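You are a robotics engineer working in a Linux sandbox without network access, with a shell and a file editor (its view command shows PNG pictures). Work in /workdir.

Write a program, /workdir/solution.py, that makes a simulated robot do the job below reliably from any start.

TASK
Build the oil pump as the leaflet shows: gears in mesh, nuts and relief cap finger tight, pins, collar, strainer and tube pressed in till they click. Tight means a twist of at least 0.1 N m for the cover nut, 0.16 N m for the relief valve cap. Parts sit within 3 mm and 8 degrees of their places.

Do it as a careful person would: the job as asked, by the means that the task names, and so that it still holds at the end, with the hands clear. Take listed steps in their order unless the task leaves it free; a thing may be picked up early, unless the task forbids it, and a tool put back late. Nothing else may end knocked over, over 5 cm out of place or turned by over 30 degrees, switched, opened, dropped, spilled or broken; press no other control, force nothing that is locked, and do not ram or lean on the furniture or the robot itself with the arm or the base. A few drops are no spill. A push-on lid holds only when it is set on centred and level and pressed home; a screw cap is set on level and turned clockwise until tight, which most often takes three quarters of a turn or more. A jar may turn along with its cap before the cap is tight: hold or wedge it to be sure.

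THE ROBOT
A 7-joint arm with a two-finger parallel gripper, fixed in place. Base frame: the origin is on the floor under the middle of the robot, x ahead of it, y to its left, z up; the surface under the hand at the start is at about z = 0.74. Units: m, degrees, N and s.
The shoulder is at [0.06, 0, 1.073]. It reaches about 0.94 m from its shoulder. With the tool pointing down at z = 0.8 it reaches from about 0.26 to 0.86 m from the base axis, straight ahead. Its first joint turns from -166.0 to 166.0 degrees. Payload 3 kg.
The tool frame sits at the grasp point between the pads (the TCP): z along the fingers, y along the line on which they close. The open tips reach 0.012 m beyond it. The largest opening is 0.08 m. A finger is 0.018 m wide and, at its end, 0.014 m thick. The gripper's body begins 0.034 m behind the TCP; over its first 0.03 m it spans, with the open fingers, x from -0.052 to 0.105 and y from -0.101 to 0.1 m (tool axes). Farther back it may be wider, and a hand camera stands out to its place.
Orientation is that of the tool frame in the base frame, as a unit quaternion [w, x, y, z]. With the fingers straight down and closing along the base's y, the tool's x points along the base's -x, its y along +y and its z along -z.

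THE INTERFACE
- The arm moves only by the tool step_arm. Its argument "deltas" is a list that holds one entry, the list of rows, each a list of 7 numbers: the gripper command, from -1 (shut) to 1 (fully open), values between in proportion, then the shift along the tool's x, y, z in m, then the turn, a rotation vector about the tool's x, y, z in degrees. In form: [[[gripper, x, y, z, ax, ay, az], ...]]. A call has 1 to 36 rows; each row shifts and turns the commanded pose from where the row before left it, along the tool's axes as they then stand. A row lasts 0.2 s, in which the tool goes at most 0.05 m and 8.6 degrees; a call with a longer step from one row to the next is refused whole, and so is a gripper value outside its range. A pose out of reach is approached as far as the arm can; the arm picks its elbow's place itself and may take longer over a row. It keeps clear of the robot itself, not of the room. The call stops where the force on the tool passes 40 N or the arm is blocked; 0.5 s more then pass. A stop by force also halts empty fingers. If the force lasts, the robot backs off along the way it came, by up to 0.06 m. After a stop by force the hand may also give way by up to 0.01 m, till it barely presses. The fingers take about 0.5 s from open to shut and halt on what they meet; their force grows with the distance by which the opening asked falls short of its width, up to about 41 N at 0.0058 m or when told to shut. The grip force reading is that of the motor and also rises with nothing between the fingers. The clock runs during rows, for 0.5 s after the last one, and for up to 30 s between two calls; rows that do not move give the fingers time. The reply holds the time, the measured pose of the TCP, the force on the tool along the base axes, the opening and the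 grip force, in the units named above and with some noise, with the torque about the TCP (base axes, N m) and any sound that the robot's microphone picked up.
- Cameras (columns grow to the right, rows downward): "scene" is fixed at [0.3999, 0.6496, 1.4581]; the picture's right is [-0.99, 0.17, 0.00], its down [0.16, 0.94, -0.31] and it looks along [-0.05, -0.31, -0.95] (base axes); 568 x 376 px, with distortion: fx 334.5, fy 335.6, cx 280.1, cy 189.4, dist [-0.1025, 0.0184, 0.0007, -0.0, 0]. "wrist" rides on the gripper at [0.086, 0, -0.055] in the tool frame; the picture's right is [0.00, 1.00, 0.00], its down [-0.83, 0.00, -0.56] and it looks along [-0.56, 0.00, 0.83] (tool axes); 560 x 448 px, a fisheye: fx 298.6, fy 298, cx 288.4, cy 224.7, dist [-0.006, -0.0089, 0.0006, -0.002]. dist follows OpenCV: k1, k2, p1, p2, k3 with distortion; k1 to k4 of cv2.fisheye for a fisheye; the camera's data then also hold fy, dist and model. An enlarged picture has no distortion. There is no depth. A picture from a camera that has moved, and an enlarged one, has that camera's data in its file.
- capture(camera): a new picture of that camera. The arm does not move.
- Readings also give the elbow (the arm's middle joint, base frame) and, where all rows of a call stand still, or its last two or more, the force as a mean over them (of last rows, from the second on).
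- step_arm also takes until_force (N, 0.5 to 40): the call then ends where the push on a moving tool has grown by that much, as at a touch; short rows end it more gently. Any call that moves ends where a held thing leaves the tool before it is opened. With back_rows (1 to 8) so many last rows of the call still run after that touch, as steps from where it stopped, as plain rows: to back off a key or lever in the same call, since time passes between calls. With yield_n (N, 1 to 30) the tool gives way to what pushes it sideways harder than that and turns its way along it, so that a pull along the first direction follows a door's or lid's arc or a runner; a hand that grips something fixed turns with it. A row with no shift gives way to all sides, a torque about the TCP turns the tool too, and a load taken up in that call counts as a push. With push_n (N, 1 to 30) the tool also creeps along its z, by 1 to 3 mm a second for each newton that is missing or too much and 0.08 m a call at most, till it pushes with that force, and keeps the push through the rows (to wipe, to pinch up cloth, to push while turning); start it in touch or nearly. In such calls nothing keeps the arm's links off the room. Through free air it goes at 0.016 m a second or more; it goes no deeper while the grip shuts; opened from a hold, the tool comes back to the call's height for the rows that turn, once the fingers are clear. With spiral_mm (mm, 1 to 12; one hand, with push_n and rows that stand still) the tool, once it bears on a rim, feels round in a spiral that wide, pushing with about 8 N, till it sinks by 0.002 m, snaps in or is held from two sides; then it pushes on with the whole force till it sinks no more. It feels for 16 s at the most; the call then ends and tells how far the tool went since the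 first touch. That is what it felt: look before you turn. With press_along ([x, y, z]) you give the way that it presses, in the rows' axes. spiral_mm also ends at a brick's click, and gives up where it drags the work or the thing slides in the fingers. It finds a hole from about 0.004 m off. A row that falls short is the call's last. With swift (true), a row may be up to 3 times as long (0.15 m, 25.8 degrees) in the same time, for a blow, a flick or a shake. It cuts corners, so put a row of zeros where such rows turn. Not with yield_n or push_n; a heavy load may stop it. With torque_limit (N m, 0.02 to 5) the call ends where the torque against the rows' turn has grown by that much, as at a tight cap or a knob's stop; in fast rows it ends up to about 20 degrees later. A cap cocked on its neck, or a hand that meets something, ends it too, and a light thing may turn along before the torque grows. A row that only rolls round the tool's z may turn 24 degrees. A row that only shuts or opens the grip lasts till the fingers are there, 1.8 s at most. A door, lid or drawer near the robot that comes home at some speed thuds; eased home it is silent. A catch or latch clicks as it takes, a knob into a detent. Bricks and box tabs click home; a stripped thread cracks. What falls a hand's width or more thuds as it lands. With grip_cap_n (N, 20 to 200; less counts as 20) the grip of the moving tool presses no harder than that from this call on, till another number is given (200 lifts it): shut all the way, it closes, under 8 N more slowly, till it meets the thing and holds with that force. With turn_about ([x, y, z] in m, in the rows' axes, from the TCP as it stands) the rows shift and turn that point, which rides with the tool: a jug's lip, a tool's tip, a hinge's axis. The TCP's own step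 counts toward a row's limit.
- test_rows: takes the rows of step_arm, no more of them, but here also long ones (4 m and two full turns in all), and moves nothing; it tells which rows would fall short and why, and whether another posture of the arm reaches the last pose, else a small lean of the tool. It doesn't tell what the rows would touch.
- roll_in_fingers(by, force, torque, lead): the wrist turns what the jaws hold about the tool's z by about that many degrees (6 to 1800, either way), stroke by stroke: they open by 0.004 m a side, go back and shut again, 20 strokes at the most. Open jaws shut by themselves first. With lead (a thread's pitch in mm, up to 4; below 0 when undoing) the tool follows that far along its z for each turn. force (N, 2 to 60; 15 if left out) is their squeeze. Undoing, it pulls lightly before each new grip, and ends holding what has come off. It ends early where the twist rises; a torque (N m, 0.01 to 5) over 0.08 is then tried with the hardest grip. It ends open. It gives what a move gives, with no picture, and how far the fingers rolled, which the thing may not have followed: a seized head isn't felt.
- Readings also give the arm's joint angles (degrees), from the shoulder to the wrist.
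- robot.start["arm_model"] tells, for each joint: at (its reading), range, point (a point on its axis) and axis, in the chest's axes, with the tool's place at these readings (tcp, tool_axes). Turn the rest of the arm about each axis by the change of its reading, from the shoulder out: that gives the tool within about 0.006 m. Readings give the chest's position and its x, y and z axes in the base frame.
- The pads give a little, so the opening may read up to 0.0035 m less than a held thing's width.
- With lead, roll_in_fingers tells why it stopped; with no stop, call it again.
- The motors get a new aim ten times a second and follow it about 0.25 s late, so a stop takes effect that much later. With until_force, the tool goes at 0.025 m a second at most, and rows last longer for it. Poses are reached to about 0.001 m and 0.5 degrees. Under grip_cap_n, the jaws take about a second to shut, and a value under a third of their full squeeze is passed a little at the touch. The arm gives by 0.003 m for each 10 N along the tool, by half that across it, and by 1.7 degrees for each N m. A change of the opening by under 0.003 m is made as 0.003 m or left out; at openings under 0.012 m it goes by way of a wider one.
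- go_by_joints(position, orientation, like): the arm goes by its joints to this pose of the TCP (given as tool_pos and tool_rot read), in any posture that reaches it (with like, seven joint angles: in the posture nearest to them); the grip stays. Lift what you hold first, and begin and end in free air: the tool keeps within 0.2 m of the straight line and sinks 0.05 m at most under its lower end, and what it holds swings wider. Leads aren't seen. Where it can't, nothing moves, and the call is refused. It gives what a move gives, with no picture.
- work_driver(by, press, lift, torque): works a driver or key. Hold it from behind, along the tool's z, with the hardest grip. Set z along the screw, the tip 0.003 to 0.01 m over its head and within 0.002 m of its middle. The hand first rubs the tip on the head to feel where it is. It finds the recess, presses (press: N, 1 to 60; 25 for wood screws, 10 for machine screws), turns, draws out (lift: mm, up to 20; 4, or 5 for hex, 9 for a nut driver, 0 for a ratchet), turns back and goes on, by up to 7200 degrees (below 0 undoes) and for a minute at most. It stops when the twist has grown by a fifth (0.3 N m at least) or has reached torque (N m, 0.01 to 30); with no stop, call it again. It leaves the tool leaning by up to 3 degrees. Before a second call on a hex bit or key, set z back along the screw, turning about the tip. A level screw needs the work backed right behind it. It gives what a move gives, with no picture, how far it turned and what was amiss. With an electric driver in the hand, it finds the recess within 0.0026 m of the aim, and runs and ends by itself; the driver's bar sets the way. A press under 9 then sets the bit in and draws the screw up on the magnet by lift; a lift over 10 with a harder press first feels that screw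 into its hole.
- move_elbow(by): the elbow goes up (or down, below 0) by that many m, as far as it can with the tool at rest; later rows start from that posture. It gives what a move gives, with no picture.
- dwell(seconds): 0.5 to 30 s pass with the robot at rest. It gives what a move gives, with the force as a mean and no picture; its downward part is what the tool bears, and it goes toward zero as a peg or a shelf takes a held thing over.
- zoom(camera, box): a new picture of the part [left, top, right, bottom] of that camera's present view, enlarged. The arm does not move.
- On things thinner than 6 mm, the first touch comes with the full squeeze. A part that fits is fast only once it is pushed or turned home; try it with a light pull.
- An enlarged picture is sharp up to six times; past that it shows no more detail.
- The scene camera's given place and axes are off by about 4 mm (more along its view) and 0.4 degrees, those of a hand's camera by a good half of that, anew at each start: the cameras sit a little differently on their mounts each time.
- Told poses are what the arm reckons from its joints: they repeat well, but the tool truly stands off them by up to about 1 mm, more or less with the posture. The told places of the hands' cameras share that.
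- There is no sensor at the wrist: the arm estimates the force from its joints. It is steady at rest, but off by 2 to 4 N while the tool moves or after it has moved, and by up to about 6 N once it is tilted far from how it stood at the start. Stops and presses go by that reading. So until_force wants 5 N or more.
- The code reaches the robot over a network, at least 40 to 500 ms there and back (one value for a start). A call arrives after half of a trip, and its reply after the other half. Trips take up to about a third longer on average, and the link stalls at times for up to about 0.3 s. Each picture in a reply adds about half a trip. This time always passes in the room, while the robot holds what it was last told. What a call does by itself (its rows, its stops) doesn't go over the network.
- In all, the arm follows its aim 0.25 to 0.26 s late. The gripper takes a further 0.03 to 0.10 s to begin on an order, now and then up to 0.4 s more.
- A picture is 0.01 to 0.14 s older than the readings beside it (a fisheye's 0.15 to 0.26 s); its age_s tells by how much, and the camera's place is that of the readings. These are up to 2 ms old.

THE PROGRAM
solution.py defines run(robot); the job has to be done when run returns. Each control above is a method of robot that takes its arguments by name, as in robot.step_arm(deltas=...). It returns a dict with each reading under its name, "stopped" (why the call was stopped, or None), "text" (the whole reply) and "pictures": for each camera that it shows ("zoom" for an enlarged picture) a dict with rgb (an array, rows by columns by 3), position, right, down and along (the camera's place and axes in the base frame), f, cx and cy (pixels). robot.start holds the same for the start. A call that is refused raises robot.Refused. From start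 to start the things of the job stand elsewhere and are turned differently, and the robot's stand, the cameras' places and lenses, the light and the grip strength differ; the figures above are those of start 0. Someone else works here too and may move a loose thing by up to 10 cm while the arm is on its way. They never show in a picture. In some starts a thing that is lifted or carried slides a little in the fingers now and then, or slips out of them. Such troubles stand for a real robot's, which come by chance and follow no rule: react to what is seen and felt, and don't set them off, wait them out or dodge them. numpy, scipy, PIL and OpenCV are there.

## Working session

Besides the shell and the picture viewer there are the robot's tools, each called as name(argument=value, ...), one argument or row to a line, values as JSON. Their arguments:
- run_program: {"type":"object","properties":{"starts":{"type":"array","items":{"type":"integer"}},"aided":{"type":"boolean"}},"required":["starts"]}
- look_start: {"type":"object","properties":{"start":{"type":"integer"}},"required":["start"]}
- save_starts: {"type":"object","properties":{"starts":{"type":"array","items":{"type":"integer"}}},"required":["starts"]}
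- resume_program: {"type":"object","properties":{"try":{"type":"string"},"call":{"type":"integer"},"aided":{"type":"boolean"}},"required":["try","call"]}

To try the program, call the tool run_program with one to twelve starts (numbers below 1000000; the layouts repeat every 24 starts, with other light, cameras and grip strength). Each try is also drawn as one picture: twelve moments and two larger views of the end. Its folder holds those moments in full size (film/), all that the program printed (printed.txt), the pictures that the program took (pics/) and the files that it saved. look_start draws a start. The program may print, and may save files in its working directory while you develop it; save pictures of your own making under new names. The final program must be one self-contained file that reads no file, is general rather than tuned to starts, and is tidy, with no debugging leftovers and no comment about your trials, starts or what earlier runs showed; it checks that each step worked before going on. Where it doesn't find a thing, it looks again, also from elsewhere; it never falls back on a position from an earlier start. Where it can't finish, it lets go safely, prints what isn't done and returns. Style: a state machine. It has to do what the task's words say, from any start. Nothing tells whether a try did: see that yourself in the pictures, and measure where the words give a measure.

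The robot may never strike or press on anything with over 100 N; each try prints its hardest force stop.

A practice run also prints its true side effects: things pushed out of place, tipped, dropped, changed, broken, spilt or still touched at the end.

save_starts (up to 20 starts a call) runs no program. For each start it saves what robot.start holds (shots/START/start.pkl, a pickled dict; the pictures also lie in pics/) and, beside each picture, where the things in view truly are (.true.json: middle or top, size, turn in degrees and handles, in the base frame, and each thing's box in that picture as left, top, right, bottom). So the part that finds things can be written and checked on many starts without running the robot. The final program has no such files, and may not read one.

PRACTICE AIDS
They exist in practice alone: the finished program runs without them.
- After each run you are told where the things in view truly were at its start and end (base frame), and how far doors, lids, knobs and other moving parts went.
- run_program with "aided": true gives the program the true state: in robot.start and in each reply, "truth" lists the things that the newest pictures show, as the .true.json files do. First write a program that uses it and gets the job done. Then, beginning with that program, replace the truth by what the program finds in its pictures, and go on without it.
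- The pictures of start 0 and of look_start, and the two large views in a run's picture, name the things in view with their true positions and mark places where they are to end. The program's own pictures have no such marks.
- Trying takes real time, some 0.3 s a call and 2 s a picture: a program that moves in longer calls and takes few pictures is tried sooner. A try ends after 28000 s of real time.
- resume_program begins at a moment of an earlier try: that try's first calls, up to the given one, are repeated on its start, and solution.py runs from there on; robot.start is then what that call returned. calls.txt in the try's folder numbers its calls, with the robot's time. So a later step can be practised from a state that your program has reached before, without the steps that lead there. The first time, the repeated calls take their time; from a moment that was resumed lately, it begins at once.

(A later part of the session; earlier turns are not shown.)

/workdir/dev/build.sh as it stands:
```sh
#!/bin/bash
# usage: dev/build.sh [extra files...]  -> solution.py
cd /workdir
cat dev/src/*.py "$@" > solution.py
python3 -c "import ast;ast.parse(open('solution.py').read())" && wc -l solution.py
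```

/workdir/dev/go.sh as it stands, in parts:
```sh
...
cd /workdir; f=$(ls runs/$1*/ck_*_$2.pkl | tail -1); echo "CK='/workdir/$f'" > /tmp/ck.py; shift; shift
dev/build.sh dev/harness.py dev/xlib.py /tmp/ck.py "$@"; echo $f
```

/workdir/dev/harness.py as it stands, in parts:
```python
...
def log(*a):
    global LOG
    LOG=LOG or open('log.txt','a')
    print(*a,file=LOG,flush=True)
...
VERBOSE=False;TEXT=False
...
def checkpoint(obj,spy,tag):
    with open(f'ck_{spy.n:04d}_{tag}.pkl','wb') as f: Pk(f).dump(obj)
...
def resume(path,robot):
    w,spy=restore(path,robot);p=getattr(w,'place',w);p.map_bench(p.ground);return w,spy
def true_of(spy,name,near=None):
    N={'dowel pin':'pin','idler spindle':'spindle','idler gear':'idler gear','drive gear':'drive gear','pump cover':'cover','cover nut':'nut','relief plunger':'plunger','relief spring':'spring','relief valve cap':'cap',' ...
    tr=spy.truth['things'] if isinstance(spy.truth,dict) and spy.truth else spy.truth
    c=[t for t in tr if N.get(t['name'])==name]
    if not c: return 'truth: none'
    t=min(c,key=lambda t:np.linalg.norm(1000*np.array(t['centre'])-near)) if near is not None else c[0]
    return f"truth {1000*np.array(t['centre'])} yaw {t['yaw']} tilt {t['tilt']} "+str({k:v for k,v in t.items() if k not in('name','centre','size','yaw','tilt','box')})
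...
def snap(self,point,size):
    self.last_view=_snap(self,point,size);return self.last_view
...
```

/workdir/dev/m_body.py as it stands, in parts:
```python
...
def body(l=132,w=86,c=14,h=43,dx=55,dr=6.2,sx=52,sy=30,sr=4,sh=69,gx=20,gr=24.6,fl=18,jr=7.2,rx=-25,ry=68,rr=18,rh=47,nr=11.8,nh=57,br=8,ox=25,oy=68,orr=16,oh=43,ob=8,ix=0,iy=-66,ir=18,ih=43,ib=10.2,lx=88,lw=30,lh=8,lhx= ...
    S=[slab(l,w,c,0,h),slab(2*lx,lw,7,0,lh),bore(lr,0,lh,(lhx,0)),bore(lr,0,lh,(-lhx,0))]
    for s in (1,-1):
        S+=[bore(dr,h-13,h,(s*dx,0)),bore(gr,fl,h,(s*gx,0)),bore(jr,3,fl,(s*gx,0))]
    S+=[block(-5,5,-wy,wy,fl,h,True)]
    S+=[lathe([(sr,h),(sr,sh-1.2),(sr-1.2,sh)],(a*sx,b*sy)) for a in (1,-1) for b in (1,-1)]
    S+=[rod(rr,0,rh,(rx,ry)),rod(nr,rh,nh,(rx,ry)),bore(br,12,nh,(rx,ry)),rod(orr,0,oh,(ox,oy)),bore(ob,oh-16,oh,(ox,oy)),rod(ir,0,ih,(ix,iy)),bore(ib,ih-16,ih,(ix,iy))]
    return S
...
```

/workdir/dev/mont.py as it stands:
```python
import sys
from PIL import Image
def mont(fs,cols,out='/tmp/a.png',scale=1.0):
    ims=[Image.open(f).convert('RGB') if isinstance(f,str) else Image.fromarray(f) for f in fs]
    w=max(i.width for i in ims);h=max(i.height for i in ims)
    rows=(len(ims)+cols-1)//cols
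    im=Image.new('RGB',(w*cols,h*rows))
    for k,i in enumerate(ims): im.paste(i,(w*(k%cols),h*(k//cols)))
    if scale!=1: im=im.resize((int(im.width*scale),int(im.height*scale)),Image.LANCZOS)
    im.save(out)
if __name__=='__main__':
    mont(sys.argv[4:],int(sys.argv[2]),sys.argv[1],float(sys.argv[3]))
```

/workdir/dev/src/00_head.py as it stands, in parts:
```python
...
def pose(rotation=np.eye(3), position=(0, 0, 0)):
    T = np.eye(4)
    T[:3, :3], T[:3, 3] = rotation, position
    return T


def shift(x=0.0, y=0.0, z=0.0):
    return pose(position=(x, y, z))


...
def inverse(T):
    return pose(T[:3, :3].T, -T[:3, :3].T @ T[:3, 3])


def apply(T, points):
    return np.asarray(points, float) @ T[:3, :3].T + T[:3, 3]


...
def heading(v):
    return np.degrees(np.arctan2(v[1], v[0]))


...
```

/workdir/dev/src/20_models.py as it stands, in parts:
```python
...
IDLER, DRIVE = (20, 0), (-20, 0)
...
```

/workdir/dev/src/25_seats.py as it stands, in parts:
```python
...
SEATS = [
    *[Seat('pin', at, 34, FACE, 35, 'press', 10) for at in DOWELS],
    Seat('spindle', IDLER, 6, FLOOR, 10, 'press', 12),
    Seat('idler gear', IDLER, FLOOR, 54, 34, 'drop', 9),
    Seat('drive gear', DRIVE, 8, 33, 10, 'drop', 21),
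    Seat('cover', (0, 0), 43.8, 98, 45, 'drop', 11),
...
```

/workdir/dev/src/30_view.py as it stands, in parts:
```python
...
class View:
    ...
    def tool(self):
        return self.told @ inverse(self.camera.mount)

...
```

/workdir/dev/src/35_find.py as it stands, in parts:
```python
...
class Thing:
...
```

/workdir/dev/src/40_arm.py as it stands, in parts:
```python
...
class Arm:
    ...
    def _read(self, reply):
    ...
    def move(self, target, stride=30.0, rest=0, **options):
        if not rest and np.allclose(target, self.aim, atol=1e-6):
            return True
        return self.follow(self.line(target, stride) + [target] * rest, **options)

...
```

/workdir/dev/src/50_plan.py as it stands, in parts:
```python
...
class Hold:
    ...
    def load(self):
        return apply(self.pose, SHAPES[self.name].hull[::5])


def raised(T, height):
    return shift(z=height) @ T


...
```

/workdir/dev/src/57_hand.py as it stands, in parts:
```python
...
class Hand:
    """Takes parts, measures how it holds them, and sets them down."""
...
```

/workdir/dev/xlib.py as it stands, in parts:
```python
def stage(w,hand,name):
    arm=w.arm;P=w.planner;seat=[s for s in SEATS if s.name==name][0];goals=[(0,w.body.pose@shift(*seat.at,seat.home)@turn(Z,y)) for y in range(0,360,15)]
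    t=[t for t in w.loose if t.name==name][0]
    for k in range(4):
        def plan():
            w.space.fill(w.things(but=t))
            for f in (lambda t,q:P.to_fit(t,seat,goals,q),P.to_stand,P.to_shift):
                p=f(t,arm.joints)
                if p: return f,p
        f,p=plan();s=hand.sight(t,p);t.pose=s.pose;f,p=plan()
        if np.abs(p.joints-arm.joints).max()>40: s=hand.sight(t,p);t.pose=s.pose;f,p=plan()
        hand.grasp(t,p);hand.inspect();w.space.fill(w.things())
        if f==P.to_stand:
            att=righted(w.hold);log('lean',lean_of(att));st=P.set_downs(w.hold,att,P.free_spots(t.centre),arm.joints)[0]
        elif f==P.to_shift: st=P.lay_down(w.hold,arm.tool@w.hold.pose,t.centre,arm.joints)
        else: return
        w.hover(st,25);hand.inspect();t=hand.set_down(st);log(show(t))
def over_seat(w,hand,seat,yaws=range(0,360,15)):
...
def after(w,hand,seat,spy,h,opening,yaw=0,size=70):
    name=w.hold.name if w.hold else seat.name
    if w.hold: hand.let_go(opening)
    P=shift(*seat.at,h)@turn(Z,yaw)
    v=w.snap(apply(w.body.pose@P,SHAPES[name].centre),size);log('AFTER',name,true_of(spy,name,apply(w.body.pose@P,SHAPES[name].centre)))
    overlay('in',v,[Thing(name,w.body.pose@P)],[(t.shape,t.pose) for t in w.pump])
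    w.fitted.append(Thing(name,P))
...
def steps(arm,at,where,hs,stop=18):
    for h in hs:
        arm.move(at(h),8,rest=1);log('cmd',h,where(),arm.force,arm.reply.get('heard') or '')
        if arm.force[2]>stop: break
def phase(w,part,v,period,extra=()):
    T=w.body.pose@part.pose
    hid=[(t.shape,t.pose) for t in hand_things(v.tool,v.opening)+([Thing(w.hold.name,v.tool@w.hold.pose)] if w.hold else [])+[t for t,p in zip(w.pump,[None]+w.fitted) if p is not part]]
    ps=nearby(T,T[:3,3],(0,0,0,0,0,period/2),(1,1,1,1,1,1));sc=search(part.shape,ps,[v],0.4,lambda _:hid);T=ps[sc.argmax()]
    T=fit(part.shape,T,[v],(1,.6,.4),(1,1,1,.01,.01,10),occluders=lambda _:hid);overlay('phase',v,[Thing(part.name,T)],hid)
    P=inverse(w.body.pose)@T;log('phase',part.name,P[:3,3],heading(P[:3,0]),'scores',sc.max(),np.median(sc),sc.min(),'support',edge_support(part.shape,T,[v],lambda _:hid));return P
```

View /tmp/m.png

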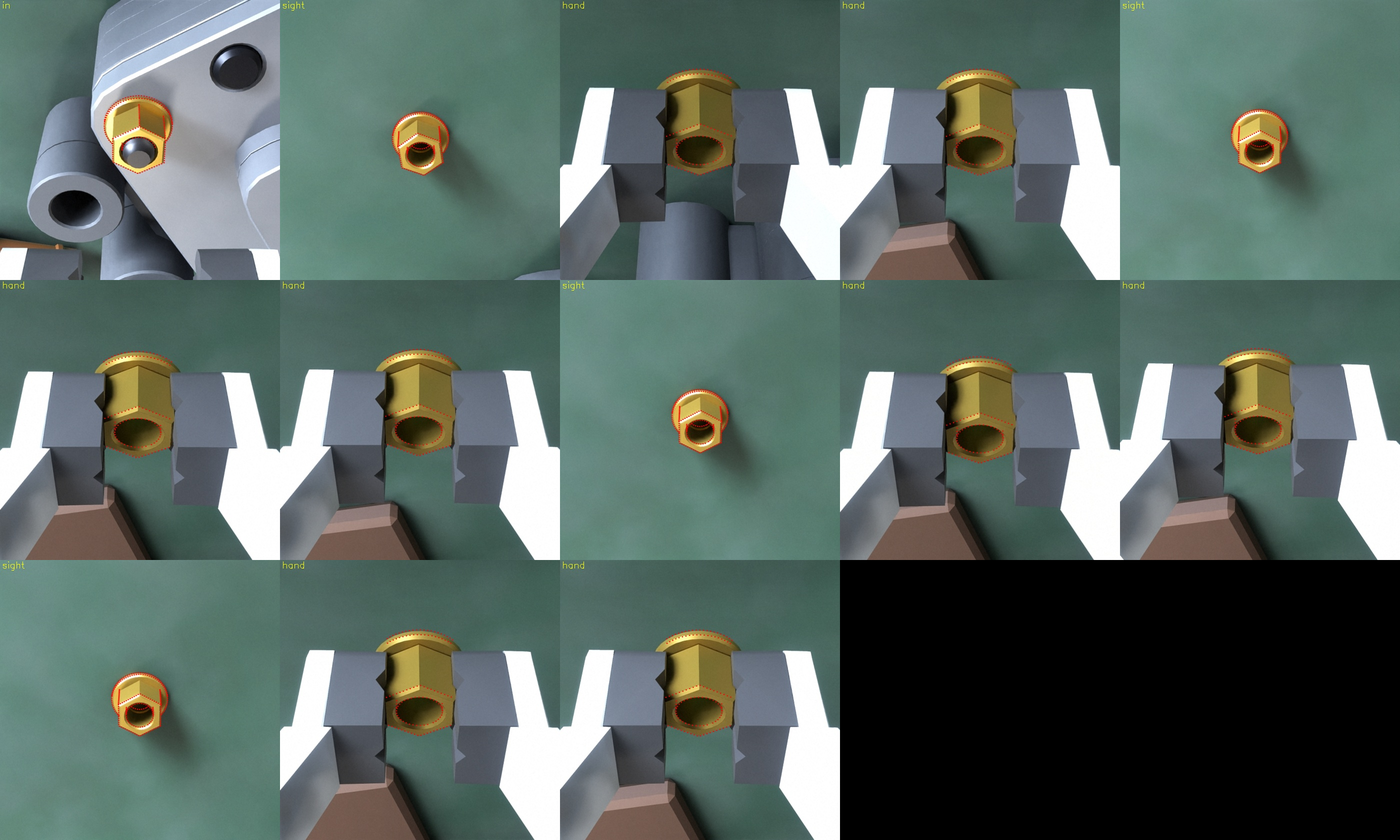

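```bash
cd /workdir; python3 - <<'EOF'
p='dev/xlib.py';s=open(p).read()
s=s.replace("def stage(w,hand,name):\n    arm=w.arm;P=w.planner;seat=[s for s in SEATS if s.name==name][0];","def stage(w,hand,name,seat=None):\n    arm=w.arm;P=w.planner;seat=seat or [s for s in SEATS if s.name==name][0];")
s=s.replace("    t=[t for t in w.loose if t.name==name][0]\n","    t=[t for t in w.loose if t.name==name][0]\n    if name=='cover': goals=goals[:1]\n")
s+='''
def which_start(robot):
    return min(range(12),key=lambda n:np.linalg.norm(np.subtract(pickle.load(open(f'/workdir/shots/{n}/start.pkl','rb'))['joint angles'],robot.start['joint angles'])))
def surveyed(robot):
    import glob
    n=which_start(robot);w,spy=resume(sorted(glob.glob(f'/workdir/runs/*_start{n}/ck_*_survey.pkl'))[-1],robot);spy.n=0
    arm=getattr(w,'place',w).arm;arm._read(robot.start);arm.aim=arm.tool.copy();arm.asked=80.;return n,w,spy
'''
open(p,'w').write(s)
EOF
cat > /tmp/x3.py <<'EOF'
def run(robot):
    global VERBOSE,TEXT
    n,w,spy=surveyed(robot);arm=w.arm;P=w.planner;hand=Hand(w);S={s.name:s for s in SEATS}
    def roll(seat,name,**k):
        arm._read(spy.roll_in_fingers(**k));arm.aim=arm.tool.copy();arm.asked=arm.opening;log(apply(inverse(w.body.pose),arm.tool[:3,3]),heading(arm.tool[:3,0]),arm.joints[6])
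        v=w.snap(apply(w.body.pose,[*seat.at,62]),70);log(true_of(spy,name,v.tool[:3,3]))
    try:
      if n==7:
        stage(w,hand,'plunger');seat=SEATS[10];at,where,rise=over_seat(w,hand,seat)
        steps(arm,at,where,np.arange(60,seat.home+rise,-2.),6)
        after(w,hand,seat,spy,20,26);checkpoint(w,spy,'plunger')
        stage(w,hand,'spring');seat=SEATS[11];at,where,rise=over_seat(w,hand,seat)
        steps(arm,at,where,np.arange(60,seat.home+rise,-2.),6)
        after(w,hand,seat,spy,35,26);checkpoint(w,spy,'spring')
        stage(w,hand,'cap');seat=SEATS[12];at,where,rise=over_seat(w,hand,seat);checkpoint(w,spy,'overcap')
        steps(arm,at,where,np.arange(66,40,-1.),12);checkpoint(w,spy,'oncap');arm.move(raised(arm.tool,-1.5))
        for k in range(5):
            roll(seat,'cap',by=360,force=20,torque=0.25,lead=1.5)
            if arm.reply['stopped']: break
      if n in (1,2):
        for name in (['tube','strainer'] if n==1 else ['strainer','tube']):
            stage(w,hand,name);seat=S[name];at,where,rise=over_seat(w,hand,seat);checkpoint(w,spy,'over'+name)
            steps(arm,at,where,np.arange(46,18,-1.5),24);h=where()[2];arm.move(arm.tool.copy())
            after(w,hand,seat,spy,h,w.hold.width+10,0,120);checkpoint(w,spy,name)
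      if n==0:
        stage(w,hand,'drive gear');seat=SEATS[4];at,where,rise=over_seat(w,hand,seat);arm.move(at(35),8);arm.move(at(8),2,until_force=8)
        after(w,hand,seat,spy,8,24,0,110);d=w.fitted[-1];d.pose=phase(w,d,w.last_view,36);d.pose[:3,3]=(*DRIVE,8)
        stage(w,hand,'cover');seat=SEATS[5];at,where,rise=over_seat(w,hand,seat,[0]);arm.move(at(100),8);arm.move(at(43.5),2,until_force=8)
        after(w,hand,seat,spy,43.8,40,0,180);checkpoint(w,spy,'cover')
        v=w.snap(apply(w.body.pose,[*DRIVE,80]),50);sq=Thing('square',shift(*DRIVE,8));keep=w.fitted;w.fitted=[keep[1],sq];th=heading(phase(w,sq,v,90)[:3,0]);w.fitted=keep
        stage(w,hand,'sprocket');seat=S['sprocket'];at,where,rise=over_seat(w,hand,seat,th+90*np.arange(4));checkpoint(w,spy,'oversprocket')
        steps(arm,at,where,np.arange(100,66,-2.),6);h=where()[2]
        after(w,hand,seat,spy,71,38,th,90);checkpoint(w,spy,'sprocket')
    except Exception: log(traceback.format_exc());print('EXC')
EOF
dev/build.sh dev/harness.py dev/xlib.py /tmp/x3.py
```

```text
2045 solution.py
```

run_program(
  starts=[0,1,2,7],
  aided=true,
)

```text
start 0: the program ran to its end; ended at 98 s after 84 calls; force stops 0; side effects: none; picture: runs/022_start0/film.png
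truly, at the start (base frame, m): oil pump body middle [0.386, 0.471, 0.774], turned -45.0 degrees; idler gear middle [0.028, 0.671, 0.757], turned -136.0 degrees; drive gear middle [0.273, 0.76, 0.785], turned 156.0 degrees; pump cover middle [0.482, 0.196, 0.753], turned 143.0 degrees; relief plunger middle [0.165, 0.705, 0.759], turned 20.0 degrees; relief spring middle [0.305, 0.382, 0.755], turned 8.0 degrees; drive sprocket middle [0.619, 0.301, 0.756], turned 72.0 degrees; idler spindle middle [0.315, 0.574, 0.751], turned -9.0 degrees; dowel pin middle [0.115, 0.796, 0.746], turned -63.0 degrees; dowel pin middle [0.131, 0.466, 0.746], turned 73.0 degrees; cover nut middle [0.439, 0.308, 0.746], turned 9.0 degrees; cover nut middle [0.773, 0.283, 0.746], turned -158.0 degrees; cover nut middle [0.706, 0.163, 0.746], turned 23.0 degrees; cover nut middle [0.324, 0.276, 0.746], turned -93.0 degrees; relief valve cap middle [0.398, 0.651, 0.752], turned 114.0 degrees; retaining collar middle [0.583, 0.214, 0.746], turned -13.0 degrees
truly, at the end (base frame, m): oil pump body middle [0.386, 0.471, 0.774], turned -45.0 degrees; idler gear middle [0.028, 0.671, 0.757], turned -136.0 degrees; drive gear middle [0.371, 0.485, 0.793], turned -156.0 degrees; pump cover middle [0.386, 0.471, 0.797], turned -45.0 degrees; relief plunger middle [0.165, 0.705, 0.759], turned 20.0 degrees; relief spring middle [0.305, 0.382, 0.755], turned 8.0 degrees; drive sprocket middle [0.371, 0.484, 0.835], turned -176.0 degrees; idler spindle middle [0.315, 0.574, 0.751], turned -9.0 degrees; dowel pin middle [0.115, 0.796, 0.746], turned -63.0 degrees; dowel pin middle [0.131, 0.466, 0.746], turned 73.0 degrees; cover nut middle [0.439, 0.308, 0.746], turned 9.0 degrees; cover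 nut middle [0.773, 0.283, 0.746], turned -158.0 degrees; cover nut middle [0.706, 0.163, 0.746], turned 23.0 degrees; cover nut middle [0.324, 0.276, 0.746], turned -93.0 degrees; relief valve cap middle [0.398, 0.651, 0.752], turned 114.0 degrees; retaining collar middle [0.583, 0.214, 0.746], turned -13.0 degrees

start 1: the program ran to its end; ended at 196 s after 138 calls; force stops 0; side effects: none; picture: runs/022_start1/film.png
truly, at the start (base frame, m): oil pump body middle [0.412, 0.535, 0.774], turned 131.0 degrees; idler gear middle [0.092, 0.525, 0.752], turned -40.0 degrees; drive gear middle [0.289, 0.815, 0.785], turned -156.0 degrees; pump cover middle [0.532, 0.187, 0.753], turned -48.0 degrees; relief plunger middle [0.243, 0.368, 0.751], turned 15.0 degrees; relief spring middle [0.038, 0.739, 0.755], turned 97.0 degrees; drive sprocket middle [0.578, 0.286, 0.756], turned -166.0 degrees; idler spindle middle [0.204, 0.592, 0.755], turned 102.0 degrees; dowel pin middle [0.211, 0.688, 0.754], turned -177.0 degrees; dowel pin middle [0.115, 0.815, 0.746], turned 14.0 degrees; cover nut middle [0.307, 0.425, 0.746], turned 68.0 degrees; cover nut middle [0.425, 0.216, 0.746], turned 156.0 degrees; cover nut middle [0.57, 0.442, 0.754], turned 163.0 degrees; relief valve cap middle [0.03, 0.644, 0.757], turned -28.0 degrees; retaining collar middle [0.53, 0.423, 0.754], turned -161.0 degrees; pickup strainer middle [0.692, 0.161, 0.76], turned 55.0 degrees
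truly, at the end (base frame, m): oil pump body middle [0.412, 0.535, 0.774], turned 131.0 degrees; idler gear middle [0.092, 0.525, 0.752], turned -40.0 degrees; drive gear middle [0.289, 0.815, 0.785], turned -156.0 degrees; pump cover middle [0.532, 0.187, 0.753], turned -48.0 degrees; relief plunger middle [0.243, 0.368, 0.751], turned 15.0 degrees; relief spring middle [0.038, 0.739, 0.755], turned 97.0 degrees; drive sprocket middle [0.578, 0.286, 0.756], turned -166.0 degrees; idler spindle middle [0.204, 0.592, 0.755], turned 102.0 degrees; dowel pin middle [0.211, 0.688, 0.754], turned -177.0 degrees; dowel pin middle [0.115, 0.815, 0.746], turned 14.0 degrees; cover nut middle [0.307, 0.425, 0.746], turned 68.0 degrees; cover nut middle [0.425, 0.216, 0.746], turned 156.0 degrees; cover nut middle [0.57, 0.442, 0.754], turned 163.0 degrees; relief valve cap middle [0.03, 0.644, 0.757], turned -28.0 degrees; retaining collar middle [0.53, 0.423, 0.754], turned -161.0 degrees; pickup strainer middle [0.463, 0.579, 0.811], turned 85.0 degrees

start 2: the program ran to its end; ended at 167 s after 137 calls; force stops 0; side effects: none; picture: runs/022_start2/film.png
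truly, at the start (base frame, m): oil pump body middle [0.525, 0.478, 0.774], turned -65.0 degrees; idler gear middle [0.356, 0.564, 0.76], turned 19.0 degrees; drive gear middle [0.451, 0.698, 0.759], turned 103.0 degrees; pump cover middle [0.616, 0.132, 0.753], turned -81.0 degrees; relief plunger middle [0.414, 0.749, 0.751], turned -165.0 degrees; relief spring middle [0.452, 0.245, 0.755], turned 82.0 degrees; drive sprocket middle [0.852, 0.343, 0.748], turned -152.0 degrees; idler spindle middle [0.257, 0.419, 0.747], turned 73.0 degrees; dowel pin middle [0.18, 0.493, 0.746], turned -14.0 degrees; dowel pin middle [0.156, 0.567, 0.746], turned 145.0 degrees; cover nut middle [0.785, 0.263, 0.754], turned 115.0 degrees; cover nut middle [0.377, 0.421, 0.746], turned 82.0 degrees; cover nut middle [0.51, 0.249, 0.746], turned -128.0 degrees; cover nut middle [0.75, 0.09, 0.746], turned 138.0 degrees; relief valve cap middle [0.095, 0.638, 0.752], turned 171.0 degrees; retaining collar middle [0.607, 0.354, 0.751], turned 9.0 degrees
truly, at the end (base frame, m): oil pump body middle [0.525, 0.478, 0.774], turned -65.0 degrees; idler gear middle [0.356, 0.564, 0.76], turned 19.0 degrees; drive gear middle [0.451, 0.698, 0.759], turned 103.0 degrees; pump cover middle [0.616, 0.132, 0.753], turned -81.0 degrees; relief plunger middle [0.414, 0.749, 0.751], turned -165.0 degrees; drive sprocket middle [0.852, 0.343, 0.748], turned -152.0 degrees; idler spindle middle [0.257, 0.419, 0.747], turned 73.0 degrees; dowel pin middle [0.18, 0.493, 0.746], turned -14.0 degrees; dowel pin middle [0.156, 0.567, 0.746], turned 145.0 degrees; cover nut middle [0.785, 0.263, 0.754], turned 115.0 degrees; cover nut middle [0.377, 0.421, 0.746], turned 82.0 degrees; relief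 valve cap middle [0.095, 0.638, 0.752], turned 171.0 degrees; retaining collar middle [0.607, 0.354, 0.751], turned 9.0 degrees; pickup strainer middle [0.465, 0.449, 0.811], turned 112.0 degrees; outlet tube middle [0.596, 0.484, 0.798], turned -118.0 degrees; leaflet middle [0.741, 0.642, 0.873], turned -47.0 degrees

start 7: the program ran to its end; ended at 14 s after 12 calls; force stops 0; side effects: none; picture: runs/022_start7/film.png
truly, at the start (base frame, m): oil pump body middle [0.4, 0.505, 0.774], turned -144.0 degrees; idler gear middle [0.003, 0.756, 0.752], turned -67.0 degrees; drive gear middle [0.293, 0.63, 0.793], turned 154.0 degrees; pump cover middle [0.426, 0.201, 0.753], turned -144.0 degrees; relief plunger middle [0.102, 0.459, 0.751], turned -125.0 degrees; relief spring middle [0.234, 0.424, 0.755], turned -122.0 degrees; drive sprocket middle [0.476, 0.105, 0.748], turned -132.0 degrees; idler spindle middle [0.166, 0.564, 0.755], turned -1.0 degrees; dowel pin middle [0.229, 0.768, 0.746], turned -122.0 degrees; dowel pin middle [0.118, 0.407, 0.746], turned -76.0 degrees; cover nut middle [0.38, 0.278, 0.746], turned 9.0 degrees; cover nut middle [0.331, 0.378, 0.746], turned 66.0 degrees; cover nut middle [0.629, 0.421, 0.746], turned -25.0 degrees; relief valve cap middle [0.235, 0.352, 0.752], turned 87.0 degrees; retaining collar middle [0.585, 0.243, 0.754], turned -42.0 degrees; pickup strainer middle [0.704, 0.099, 0.76], turned 82.0 degrees
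truly, at the end (base frame, m): oil pump body middle [0.4, 0.505, 0.774], turned -144.0 degrees; idler gear middle [0.003, 0.756, 0.752], turned -67.0 degrees; drive gear middle [0.293, 0.63, 0.793], turned 154.0 degrees; pump cover middle [0.426, 0.201, 0.753], turned -144.0 degrees; relief plunger middle [0.164, 0.485, 0.759], turned -126.0 degrees; relief spring middle [0.234, 0.424, 0.755], turned -122.0 degrees; drive sprocket middle [0.476, 0.105, 0.748], turned -132.0 degrees; idler spindle middle [0.166, 0.564, 0.755], turned -14.0 degrees; dowel pin middle [0.229, 0.768, 0.746], turned -122.0 degrees; dowel pin middle [0.118, 0.407, 0.746], turned -76.0 degrees; cover nut middle [0.38, 0.278, 0.746], turned 9.0 degrees; cover nut middle [0.331, 0.378, 0.746], turned 66.0 degrees; cover nut middle [0.535, 0.06, 0.746], turned -68.0 degrees; cover nut middle [0.629, 0.421, 0.746], turned -25.0 degrees; relief valve cap middle [0.235, 0.352, 0.752], turned 87.0 degrees; retaining collar middle [0.585, 0.243, 0.754], turned -42.0 degrees
EXC
```

```bash
cd /workdir; cut -c1-230 runs/022_start7/log.txt | grep -v "until_force"; python3 dev/mont.py /tmp/m.png 6 0.42 runs/022_start7/o*.jpg $(ls runs/022_start7/v*.jpg | tail -3)
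```

```text
 sight plunger q0.73 at [100.7 458.1 751.7] lean 0.2 -> plunger q0.79 at [101.1 458.4 751.7] lean 0.2 truth [102. 459. 751.] yaw -125.0 tilt 0 {'foot_top_z': [0.74, 0.762]}
 inspect plunger support 0.6529780011884176 moved [-0.46 -0.08 -0.07] turned [-0.   -0.37 -0.02] centre in tool [ 0.16 -0.04 12.93] world [100.85 458.15 781.8 ] lean 0.2 truth [102. 459. 781.] yaw -125.0 tilt 0 {'foot_top_z': [0.7
   [12 t14.1] go_by_joints  {} p [198.3 491.4 827.9] F [ 4.1 -1.2  0.1] M [ 0.09  0.57 -0.03] w 0.0 g 27 the held thing left the tool; the commanded pose is now the measured o 
Traceback (most recent call last):
  File "solution.py", line 2020, in run
    stage(w,hand,'plunger');seat=SEATS[10];at,where,rise=over_seat(w,hand,seat)
                                                         ~~~~~~~~~^^^^^^^^^^^^^
  File "solution.py", line 1979, in over_seat
    st=P.places(w.hold,goals(),arm.joints,seat.spare+5)[0];w.hover(st,seat.entry-seat.home+90)
                                                           ~~~~~~~^^^^^^^^^^^^^^^^^^^^^^^^^^^^
  File "solution.py", line 1690, in hover
    self.travel(tool, stance.joints if joints is None else joints)
    ~~~~~~~~~~~^^^^^^^^^^^^^^^^^^^^^^^^^^^^^^^^^^^^^^^^^^^^^^^^^^^
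  File "solution.py", line 1684, in travel
    raise Trouble('the arm was stopped on its way')
<run_path>.Trouble: the arm was stopped on its way
```

View /tmp/m.png

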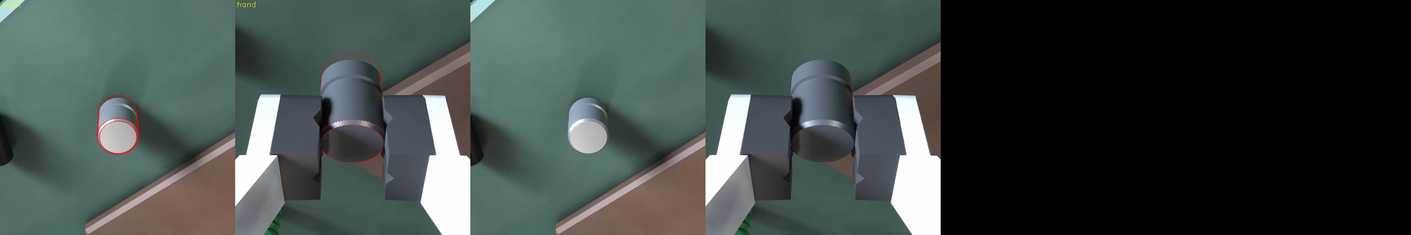

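```bash
cd /workdir; for n in 0 1 2; do echo == $n; cut -c1-200 runs/022_start$n/log.txt | grep -v "until_force': [85]} p" | sed "s/{'foot_top_z'//; s/turned \[[^]]*\]//"; done;  python3 dev/mont.py /tmp/m.png 7 0.36 runs/022_start[012]/o*.jpg
```

```text
== 0
 sight drive gear q0.66 at [273.2 760.3 785.8] lean 0.3 -> drive gear q0.78 at [272.9 760.3 785.8] lean 0.1 truth [273. 760. 785.] yaw 156.0 tilt 0 : [0.74, 0.83]}
 inspect drive gear support 0.764179399007507 moved [ 0.07 -0.19  0.09]  centre in tool [ 0.04 -0.07 16.01] world [273.22 760.23 815.9 ] lean 0.1 truth [273. 760. 815.] yaw 156.
body moved [ 0.21 -0.29  0.  ] [ 0. -0. -0.] support 0.8367142589915817
 inspect drive gear support 0.7777190455575553 moved [-0.02  0.03 -0.01]  centre in tool [ 0.02 -0.04 16.  ] world [371.35 485.31 833.23] lean 0.2 truth [372. 485. 832.] yaw 
rise -12.898685051284701 home tool [371.11 484.62 809.75]
AFTER drive gear truth [372. 485. 793.] yaw -156.0 tilt 0 : [0.748, 0.838]}
phase drive gear [-20.16   0.46   8.1 ] -3.2334779152580437 scores 96.82352941176471 51.5 45.23137254901961 support 0.7822587294651899
 sight cover q0.89 at [482.1 195.9 753.8] lean 0.4 -> cover q0.90 at [481.9 196.  753.9] lean 0.4 truth [482. 196. 753.] yaw 143.0 tilt 0 : [0.74, 0.766]}
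 inspect cover support 0.8374671377932998 moved [0.01 0.12 0.01]  centre in tool [-0.33  0.11 13.18] world [481.64 195.47 784.06] lean 0.2 truth [482. 195. 783.] yaw 143.0 ti
body moved [-0.15  0.4   0.  ] [ 0. -0. -0.] support 0.8863287297107629
 inspect cover support 0.7987146145555959 moved [-0.01 -0.36 -0.02]  centre in tool [-0.35 -0.25 13.16] world [384.82 469.75 866.52] lean 0.3 truth [385. 469. 866.] yaw -45.0
rise -3.8196707942399826 home tool [385.04 471.28 810.6 ]
AFTER cover truth [386. 471. 797.] yaw -45.0 tilt 0 : [0.784, 0.81]}
phase square [-19.28   0.34   7.65] -21.334336499628055 scores 103.01960784313725 69.43137254901961 50.34313725490196 support 0.8249905395697834
 sight sprocket q0.71 at [619.5 302.  757.3] lean 0.3 -> sprocket q0.79 at [619.1 301.8 757.3] lean 0.2 truth [619. 301. 756.] yaw 72.0 tilt 0 : [0.748, 0.765]}
 inspect sprocket support 0.7903557448557237 moved [-0.22  0.   -0.3 ]  centre in tool [-0.19  0.02 10.86] world [618.86 301.71 787.09] lean 0.5 truth [619. 301. 786.] yaw 72
body moved [ 0.04 -0.2  -0.  ] [ 0.   -0.    0.04] support 0.8408696161956196
 inspect sprocket support 0.7664246773509428 moved [-0.01 -0.01 -0.02]  centre in tool [-0.2   0.   10.84] world [371.06 484.85 850.85] lean 0.1 truth [371. 484. 850.] yaw -1
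rise -7.095889087149203 home tool [370.81 484.61 830.04]
cmd 100.0 [-20.06   0.23 100.04] [ 1.1 -0.6  0.7] 
cmd 98.0 [-20.27   0.16  97.84] [ 1.1 -0.7  0.8] 
cmd 96.0 [-19.99   0.02  95.74] [ 1.1 -1.1  0.6] 
cmd 94.0 [-19.92   0.09  94.34] [ 1.4 -1.1  0.5] 
cmd 92.0 [-20.06   0.23  91.64] [ 1.4 -0.9  0.5] 
cmd 90.0 [-19.99   0.3   90.04] [ 1.5 -1.4  0.8] 
cmd 88.0 [-19.92   0.38  88.24] [ 1.6 -1.4  0.6] 
cmd 86.0 [-19.85   0.31  86.94] [ 1.7 -1.8  2.8] 
cmd 84.0 [-19.92   0.38  86.84] [ 1.  -2.7  5.8] 
cmd 82.0 [-19.85   0.45  86.84] [ 0.1 -4.2 10.2] 
AFTER sprocket truth [371. 484. 835.] yaw -176.0 tilt 1 : [0.826, 0.844]}
== 1
 sight tube q0.74 at [406.7 296.3 753.1] lean 93.6 -> tube q0.77 at [406.6 296.1 753.1] lean 93.6 truth: none
 inspect tube support 0.7913655176653228 moved [ 0.11 -0.14  0.19]  centre in tool [-24.98  -0.28   8.86] world [407.05 295.84 782.31] lean 93.3 truth: none
lean 0.0
 inspect tube support 0.7816570428182972 moved [ 0.    0.19 -0.  ]  centre in tool [-24.98  -0.09   8.86] world [405.4  295.4  796.82] lean 0.3 truth: none
tube q1.00 at [406.8 295.9 771.5] lean 0.4
 sight tube q1.00 at [406.8 295.9 771.5] lean 0.4 -> tube q0.65 at [407.4 294.9 771.5] lean 0.1 truth: none
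 inspect tube support 0.7956609646228427 moved [-0.07 -0.24 -0.07]  centre in tool [-0.16 -0.27 23.72] world [407.01 295.25 801.43] lean 0.7 truth: none
body moved [0.01 0.3  0.  ] [-0.    0.    0.03] support 0.828019156620694
 inspect tube support 0.8201093751782317 moved [0.01 0.2  0.  ]  centre in tool [-0.15 -0.07 23.73] world [345.41 510.19 830.16] lean 0.4 truth: none
rise -24.644189665561953 home tool [345.28 510.47 822.21]
cmd 46.0 [25.25 67.9  46.38] [-0.7 -0.5  1.7] 
cmd 44.5 [25.26 67.76 44.68] [-1.6 -0.3  1.6] 
cmd 43.0 [25.23 68.04 42.78] [-1.1 -0.7  1.8] 
cmd 41.5 [25.17 67.96 41.28] [-1.5 -0.6  1.7] 
cmd 40.0 [25.23 68.04 40.38] [-2.2 -0.8  1.5] 
cmd 38.5 [25.45 67.98 38.48] [-2.  -0.3  1.4] 
cmd 37.0 [25.39 67.91 37.38] [-2.8 -1.4  1.9] 
cmd 35.5 [25.36 68.19 35.58] [-3.  -0.8  0.9] 
cmd 34.0 [25.31 67.97 34.38] [-2.9 -0.3  0.9] 
cmd 32.5 [25.45 67.98 32.48] [-2.5 -0.3  1.3] 
cmd 31.0 [25.24 67.9  31.38] [-1.1 -0.3  1.4] 
cmd 29.5 [25.39 67.91 29.88] [-0.6 -0.4  1.5] 
cmd 28.0 [25.32 67.83 29.78] [-0.7 -0.6  4.2] 
cmd 26.5 [25.4  67.77 29.68] [-1.4 -2.   8.7] 
cmd 25.0 [25.32 67.84 29.58] [-1.9 -2.8 10.9] 
cmd 23.5 [25.27 67.63 29.48] [-2.7 -4.2 15. ] 
cmd 22.0 [25.28 67.49 29.38] [-3.3 -5.2 17.3] 
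   [62 t90.1] step_arm 2 {} p [344.8 510.6 823.1] F [-4.  -5.1 20.1] M [-0.14  0.03  0.25] w 17.6 g 37  {'heard': 'snap'}
cmd 20.5 [24.98 67.6  28.48] [-4.  -5.1 20.1] snap
cmd 19.0 [24.98 67.59 28.48] [-4.7 -6.1 22.5] 
AFTER tube truth: none
 sight strainer q0.83 at [693.2 160.7 761.5] lean 75.7 -> strainer q0.95 at [693.  160.8 761.5] lean 75.4 truth [692. 161. 760.] yaw 55.0 tilt 76 : [0.722, 0.797]}
 inspect strainer support 0.9673002524081821 moved [-0.1  -0.46  0.06]  centre in tool [-29.98  -0.33  10.54] world [692.99 160.91 791.55] lean 75.3 truth [692. 160. 790.] yaw 5
lean 0.0
 inspect strainer support 0.955106240739506 moved [0.   0.25 0.8 ]  centre in tool [-29.97  -0.09  11.34] world [717.5  160.41 808.02] lean 1.5 truth [717. 160. 808.] yaw 101
strainer q1.00 at [717.8 160.5 782.4] lean 0.4
 sight strainer q1.00 at [717.8 160.5 782.4] lean 0.4 -> strainer q0.88 at [717.8 160.  782.4] lean 0.1 truth [717. 160. 782.] yaw 101.0 tilt 0 : [0.74, 0.823]}
 inspect strainer support 0.8834617437388002 moved [-0.22  0.47 -0.22]  centre in tool [-0.27  0.16 38.45] world [718.   159.82 812.42] lean 0.4 truth [717. 159. 811.] yaw 10
body moved [-0.17 -0.55  0.  ] [-0.   -0.    0.01] support 0.7913249903296509
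 inspect strainer support 0.8239219966409582 moved [-0.   -0.02 -0.  ]  centre in tool [-0.27  0.14 38.45] world [462.88 579.37 840.23] lean 0.0 truth: none
rise -51.654869447161104 home tool [462.73 578.96 848.84]
cmd 46.0 [  0.36 -66.4   45.69] [0.1 0.6 1.6] 
cmd 44.5 [  0.43 -66.32  43.99] [-0.9  0.9  1.2] 
cmd 43.0 [  0.36 -66.4   42.59] [-0.8  0.6  0.6] 
cmd 41.5 [  0.14 -66.34  41.59] [-0.4  0.4  1.1] 
cmd 40.0 [  0.33 -66.34  39.69] [-1.5  0.6  1.9] 
cmd 38.5 [  0.08 -66.42  38.39] [-1.3  0.4  1.7] 
cmd 37.0 [  0.21 -66.27  36.89] [-1.1 -0.2  1.3] 
cmd 35.5 [  0.   -66.35  35.39] [-1.5 -0.1  1.7] 
cmd 34.0 [ -0.14 -66.36  33.89] [-1.8  0.   1.5] 
cmd 32.5 [ -0.2  -66.44  32.29] [-1.7 -0.1  2. ] 
cmd 31.0 [ -0.08 -66.15  31.19] [-0.8 -0.4  1.4] 
cmd 29.5 [ -0.29 -66.23  29.49] [-1.1 -0.3  0.1] 
cmd 28.0 [ -0.29 -66.23  29.39] [-1.1 -0.2  3. ] 
cmd 26.5 [ -0.26 -66.15  29.29] [-1.8 -1.1  7. ] 
cmd 25.0 [ -0.17 -66.36  29.29] [-2.1 -1.6  8.9] 
cmd 23.5 [ -0.13 -66.51  29.29] [-1.1 -0.9 10.1] 
cmd 22.0 [ -0.05 -66.57  29.19] [-1.7 -1.8 13.6] 
cmd 20.5 [ -0.04 -66.71  29.19] [-2.1 -2.4 15.4] 
cmd 19.0 [  0.28 -66.89  28.89] [-2.8 -3.5 18.8] 
AFTER strainer truth [463. 579. 811.] yaw 85.0 tilt 0 : [0.769, 0.852]}
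== 2
 sight strainer q0.83 at [725.8 405.7 765.6] lean 69.7 -> strainer q0.88 at [725.8 405.9 765.3] lean 68.9 truth: none
 inspect strainer support 0.9204059045927321 moved [-0.35  0.59  1.23]  centre in tool [-29.74   0.66  15.25] world [725.04 406.42 793.68] lean 67.8 truth: none
lean 0.0
 inspect strainer support 0.9473535827472257 moved [-0.46  0.06 -0.06]  centre in tool [-30.19   0.72  15.19] world [775.97  31.27 807.89] lean 2.2 truth: none
strainer q1.00 at [776.1  30.3 782.4] lean 0.0
 sight strainer q1.00 at [776.1  30.3 782.4] lean 0.0 -> strainer q0.89 at [777.4  32.  782.4] lean 0.1 truth: none
 inspect strainer support 0.8131884386913572 moved [-0.42  0.12 -0.41]  centre in tool [-0.51  0.02 38.8 ] world [777.77  31.68 811.89] lean 0.2 truth: none
body moved [-0.19  0.01  0.  ] [-0.   -0.    0.01] support 0.8445075474598891
 inspect strainer support 0.8379516291212632 moved [-0.01  0.12 -0.02]  centre in tool [-0.53  0.14 38.78] world [465.73 449.49 840.69] lean 0.3 truth: none
rise -69.48000731386412 home tool [465.19 449.5  849.14]
cmd 46.0 [  0.04 -65.82  46.26] [-1.3 -0.1  2. ] 
cmd 44.5 [ -0.   -65.91  45.06] [-0.1 -0.7  1.3] 
cmd 43.0 [ -0.01 -65.69  43.36] [-1.8 -0.7 -0.3] 
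cmd 41.5 [  0.06 -65.92  41.66] [-2.4 -0.8  0.6] 
cmd 40.0 [  0.1  -65.83  40.26] [-0.8  1.2  0.7] 
cmd 38.5 [  0.04 -65.83  38.26] [-1.2  0.9  1.2] 
cmd 37.0 [ -0.07 -65.97  36.76] [-1.1  0.2  1.3] 
cmd 35.5 [ -0.22 -65.92  35.76] [-3.1 -0.6  0.2] 
cmd 34.0 [ -0.09 -65.87  34.36] [-1.2  0.9  0.7] 
cmd 32.5 [ -0.31 -65.88  32.46] [-0.4  0.6  1.3] 
cmd 31.0 [ -0.13 -65.74  31.26] [-0.8 -1.1  1.1] 
cmd 29.5 [ -0.3  -66.1   29.76] [-2.4 -0.6  1.2] 
cmd 28.0 [ -0.15 -65.87  29.36] [-1.5  0.9  3.8] 
cmd 26.5 [ -0.34 -65.85  29.26] [-2.1  0.1  7. ] 
cmd 25.0 [ -0.19 -65.68  29.26] [-2.9 -0.7 10.9] 
cmd 23.5 [ -0.19 -65.23  29.37] [-0.4 -0.3 12.4] 
cmd 22.0 [ -0.19 -64.73  29.37] [-2.4 -1.9 15.7] 
cmd 20.5 [ -0.19 -64.73  29.27] [-2.2 -2.1 17.4] 
cmd 19.0 [ -0.17 -64.54  29.37] [-2.4 -2.5 21.2] 
AFTER strainer truth: none
 sight tube q0.68 at [673.2 262.3 760.9] lean 93.0 -> tube q0.79 at [669.5 261.8 760.8] lean 93.2 truth: none
 inspect tube support 0.7535021180574955 moved [0.2  0.02 0.41]  centre in tool [-25.09  -0.02   9.28] world [669.44 261.76 790.3 ] lean 93.5 truth: none
lean 0.0
 inspect tube support 0.7653110782238874 moved [-0.04  0.05  0.24]  centre in tool [-25.13   0.03   9.52] world [769.41  37.21 796.8 ] lean 0.4 truth: none
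tube q1.00 at [769.8  36.8 771.5] lean 0.3
 sight tube q1.00 at [769.8  36.8 771.5] lean 0.3 -> tube q0.65 at [770.4  37.6 771.5] lean 0.2 truth: none
 inspect tube support 0.7405955065278335 moved [-0.    0.12 -0.01]  centre in tool [-0.07  0.12 24.14] world [770.43  37.67 801.31] lean 0.5 truth: none
body moved [ 0.15 -0.33 -0.  ] [-0.    0.    0.06] support 0.8262473840571402
 inspect tube support 0.7360403404807 moved [ 0.11 -0.08  0.12]  centre in tool [ 0.04  0.04 24.26] world [597.24 483.86 829.73] lean 0.3 truth: none
rise -25.151503827712304 home tool [597.56 484.47 822.75]
cmd 46.0 [25.23 67.52 46.14] [-0.8  0.7  0. ] 
cmd 44.5 [25.05 67.82 44.84] [-1.3 -1.7  1.6] 
cmd 43.0 [25.32 67.69 43.14] [-1.8 -1.3  3.2] 
cmd 41.5 [25.23 67.74 41.54] [-1.3  0.2  1.6] 
cmd 40.0 [25.31 67.92 40.34] [-1.4 -0.2  1.5] 
cmd 38.5 [25.18 67.87 38.84] [-1.1  0.   0.9] 
cmd 37.0 [25.05 67.82 37.24] [-1.1  0.2  2.5] 
cmd 35.5 [25.13 68.22 35.34] [-0.9 -0.8  0.6] 
cmd 34.0 [24.91 68.   33.94] [ 0.6 -1.   1. ] 
cmd 32.5 [25.23 67.96 32.64] [-1.5 -0.4  0.6] 
cmd 31.0 [25.01 67.95 31.14] [-2.2 -1.8  1.5] 
cmd 29.5 [25.1  67.69 29.64] [-0.6 -1.1  1.9] 
cmd 28.0 [24.94 67.92 29.24] [-1.4 -1.1  5.3] 
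cmd 26.5 [24.89 68.06 29.14] [-2.  -1.4  7.4] 
cmd 25.0 [24.84 68.41 29.24] [-3.1 -2.4 10.8] 
cmd 23.5 [24.95 68.43 29.24] [-3.8 -2.9 12.9] 
cmd 22.0 [24.89 68.29 29.24] [-3.9 -2.3 15.3] 
cmd 20.5 [24.89 68.29 29.14] [-4.5 -2.9 17.2] 
   [132 t162.0] step_arm 2 {} p [597.  483.6 823.3] F [-7.8 -5.4 19.7] M [ 0.01 -0.05  0.01] w 17.5 g 33  {'heard': 'snap'}
cmd 19.0 [24.96 67.97 27.84] [-7.8 -5.4 19.7] snap
AFTER tube truth: none
```

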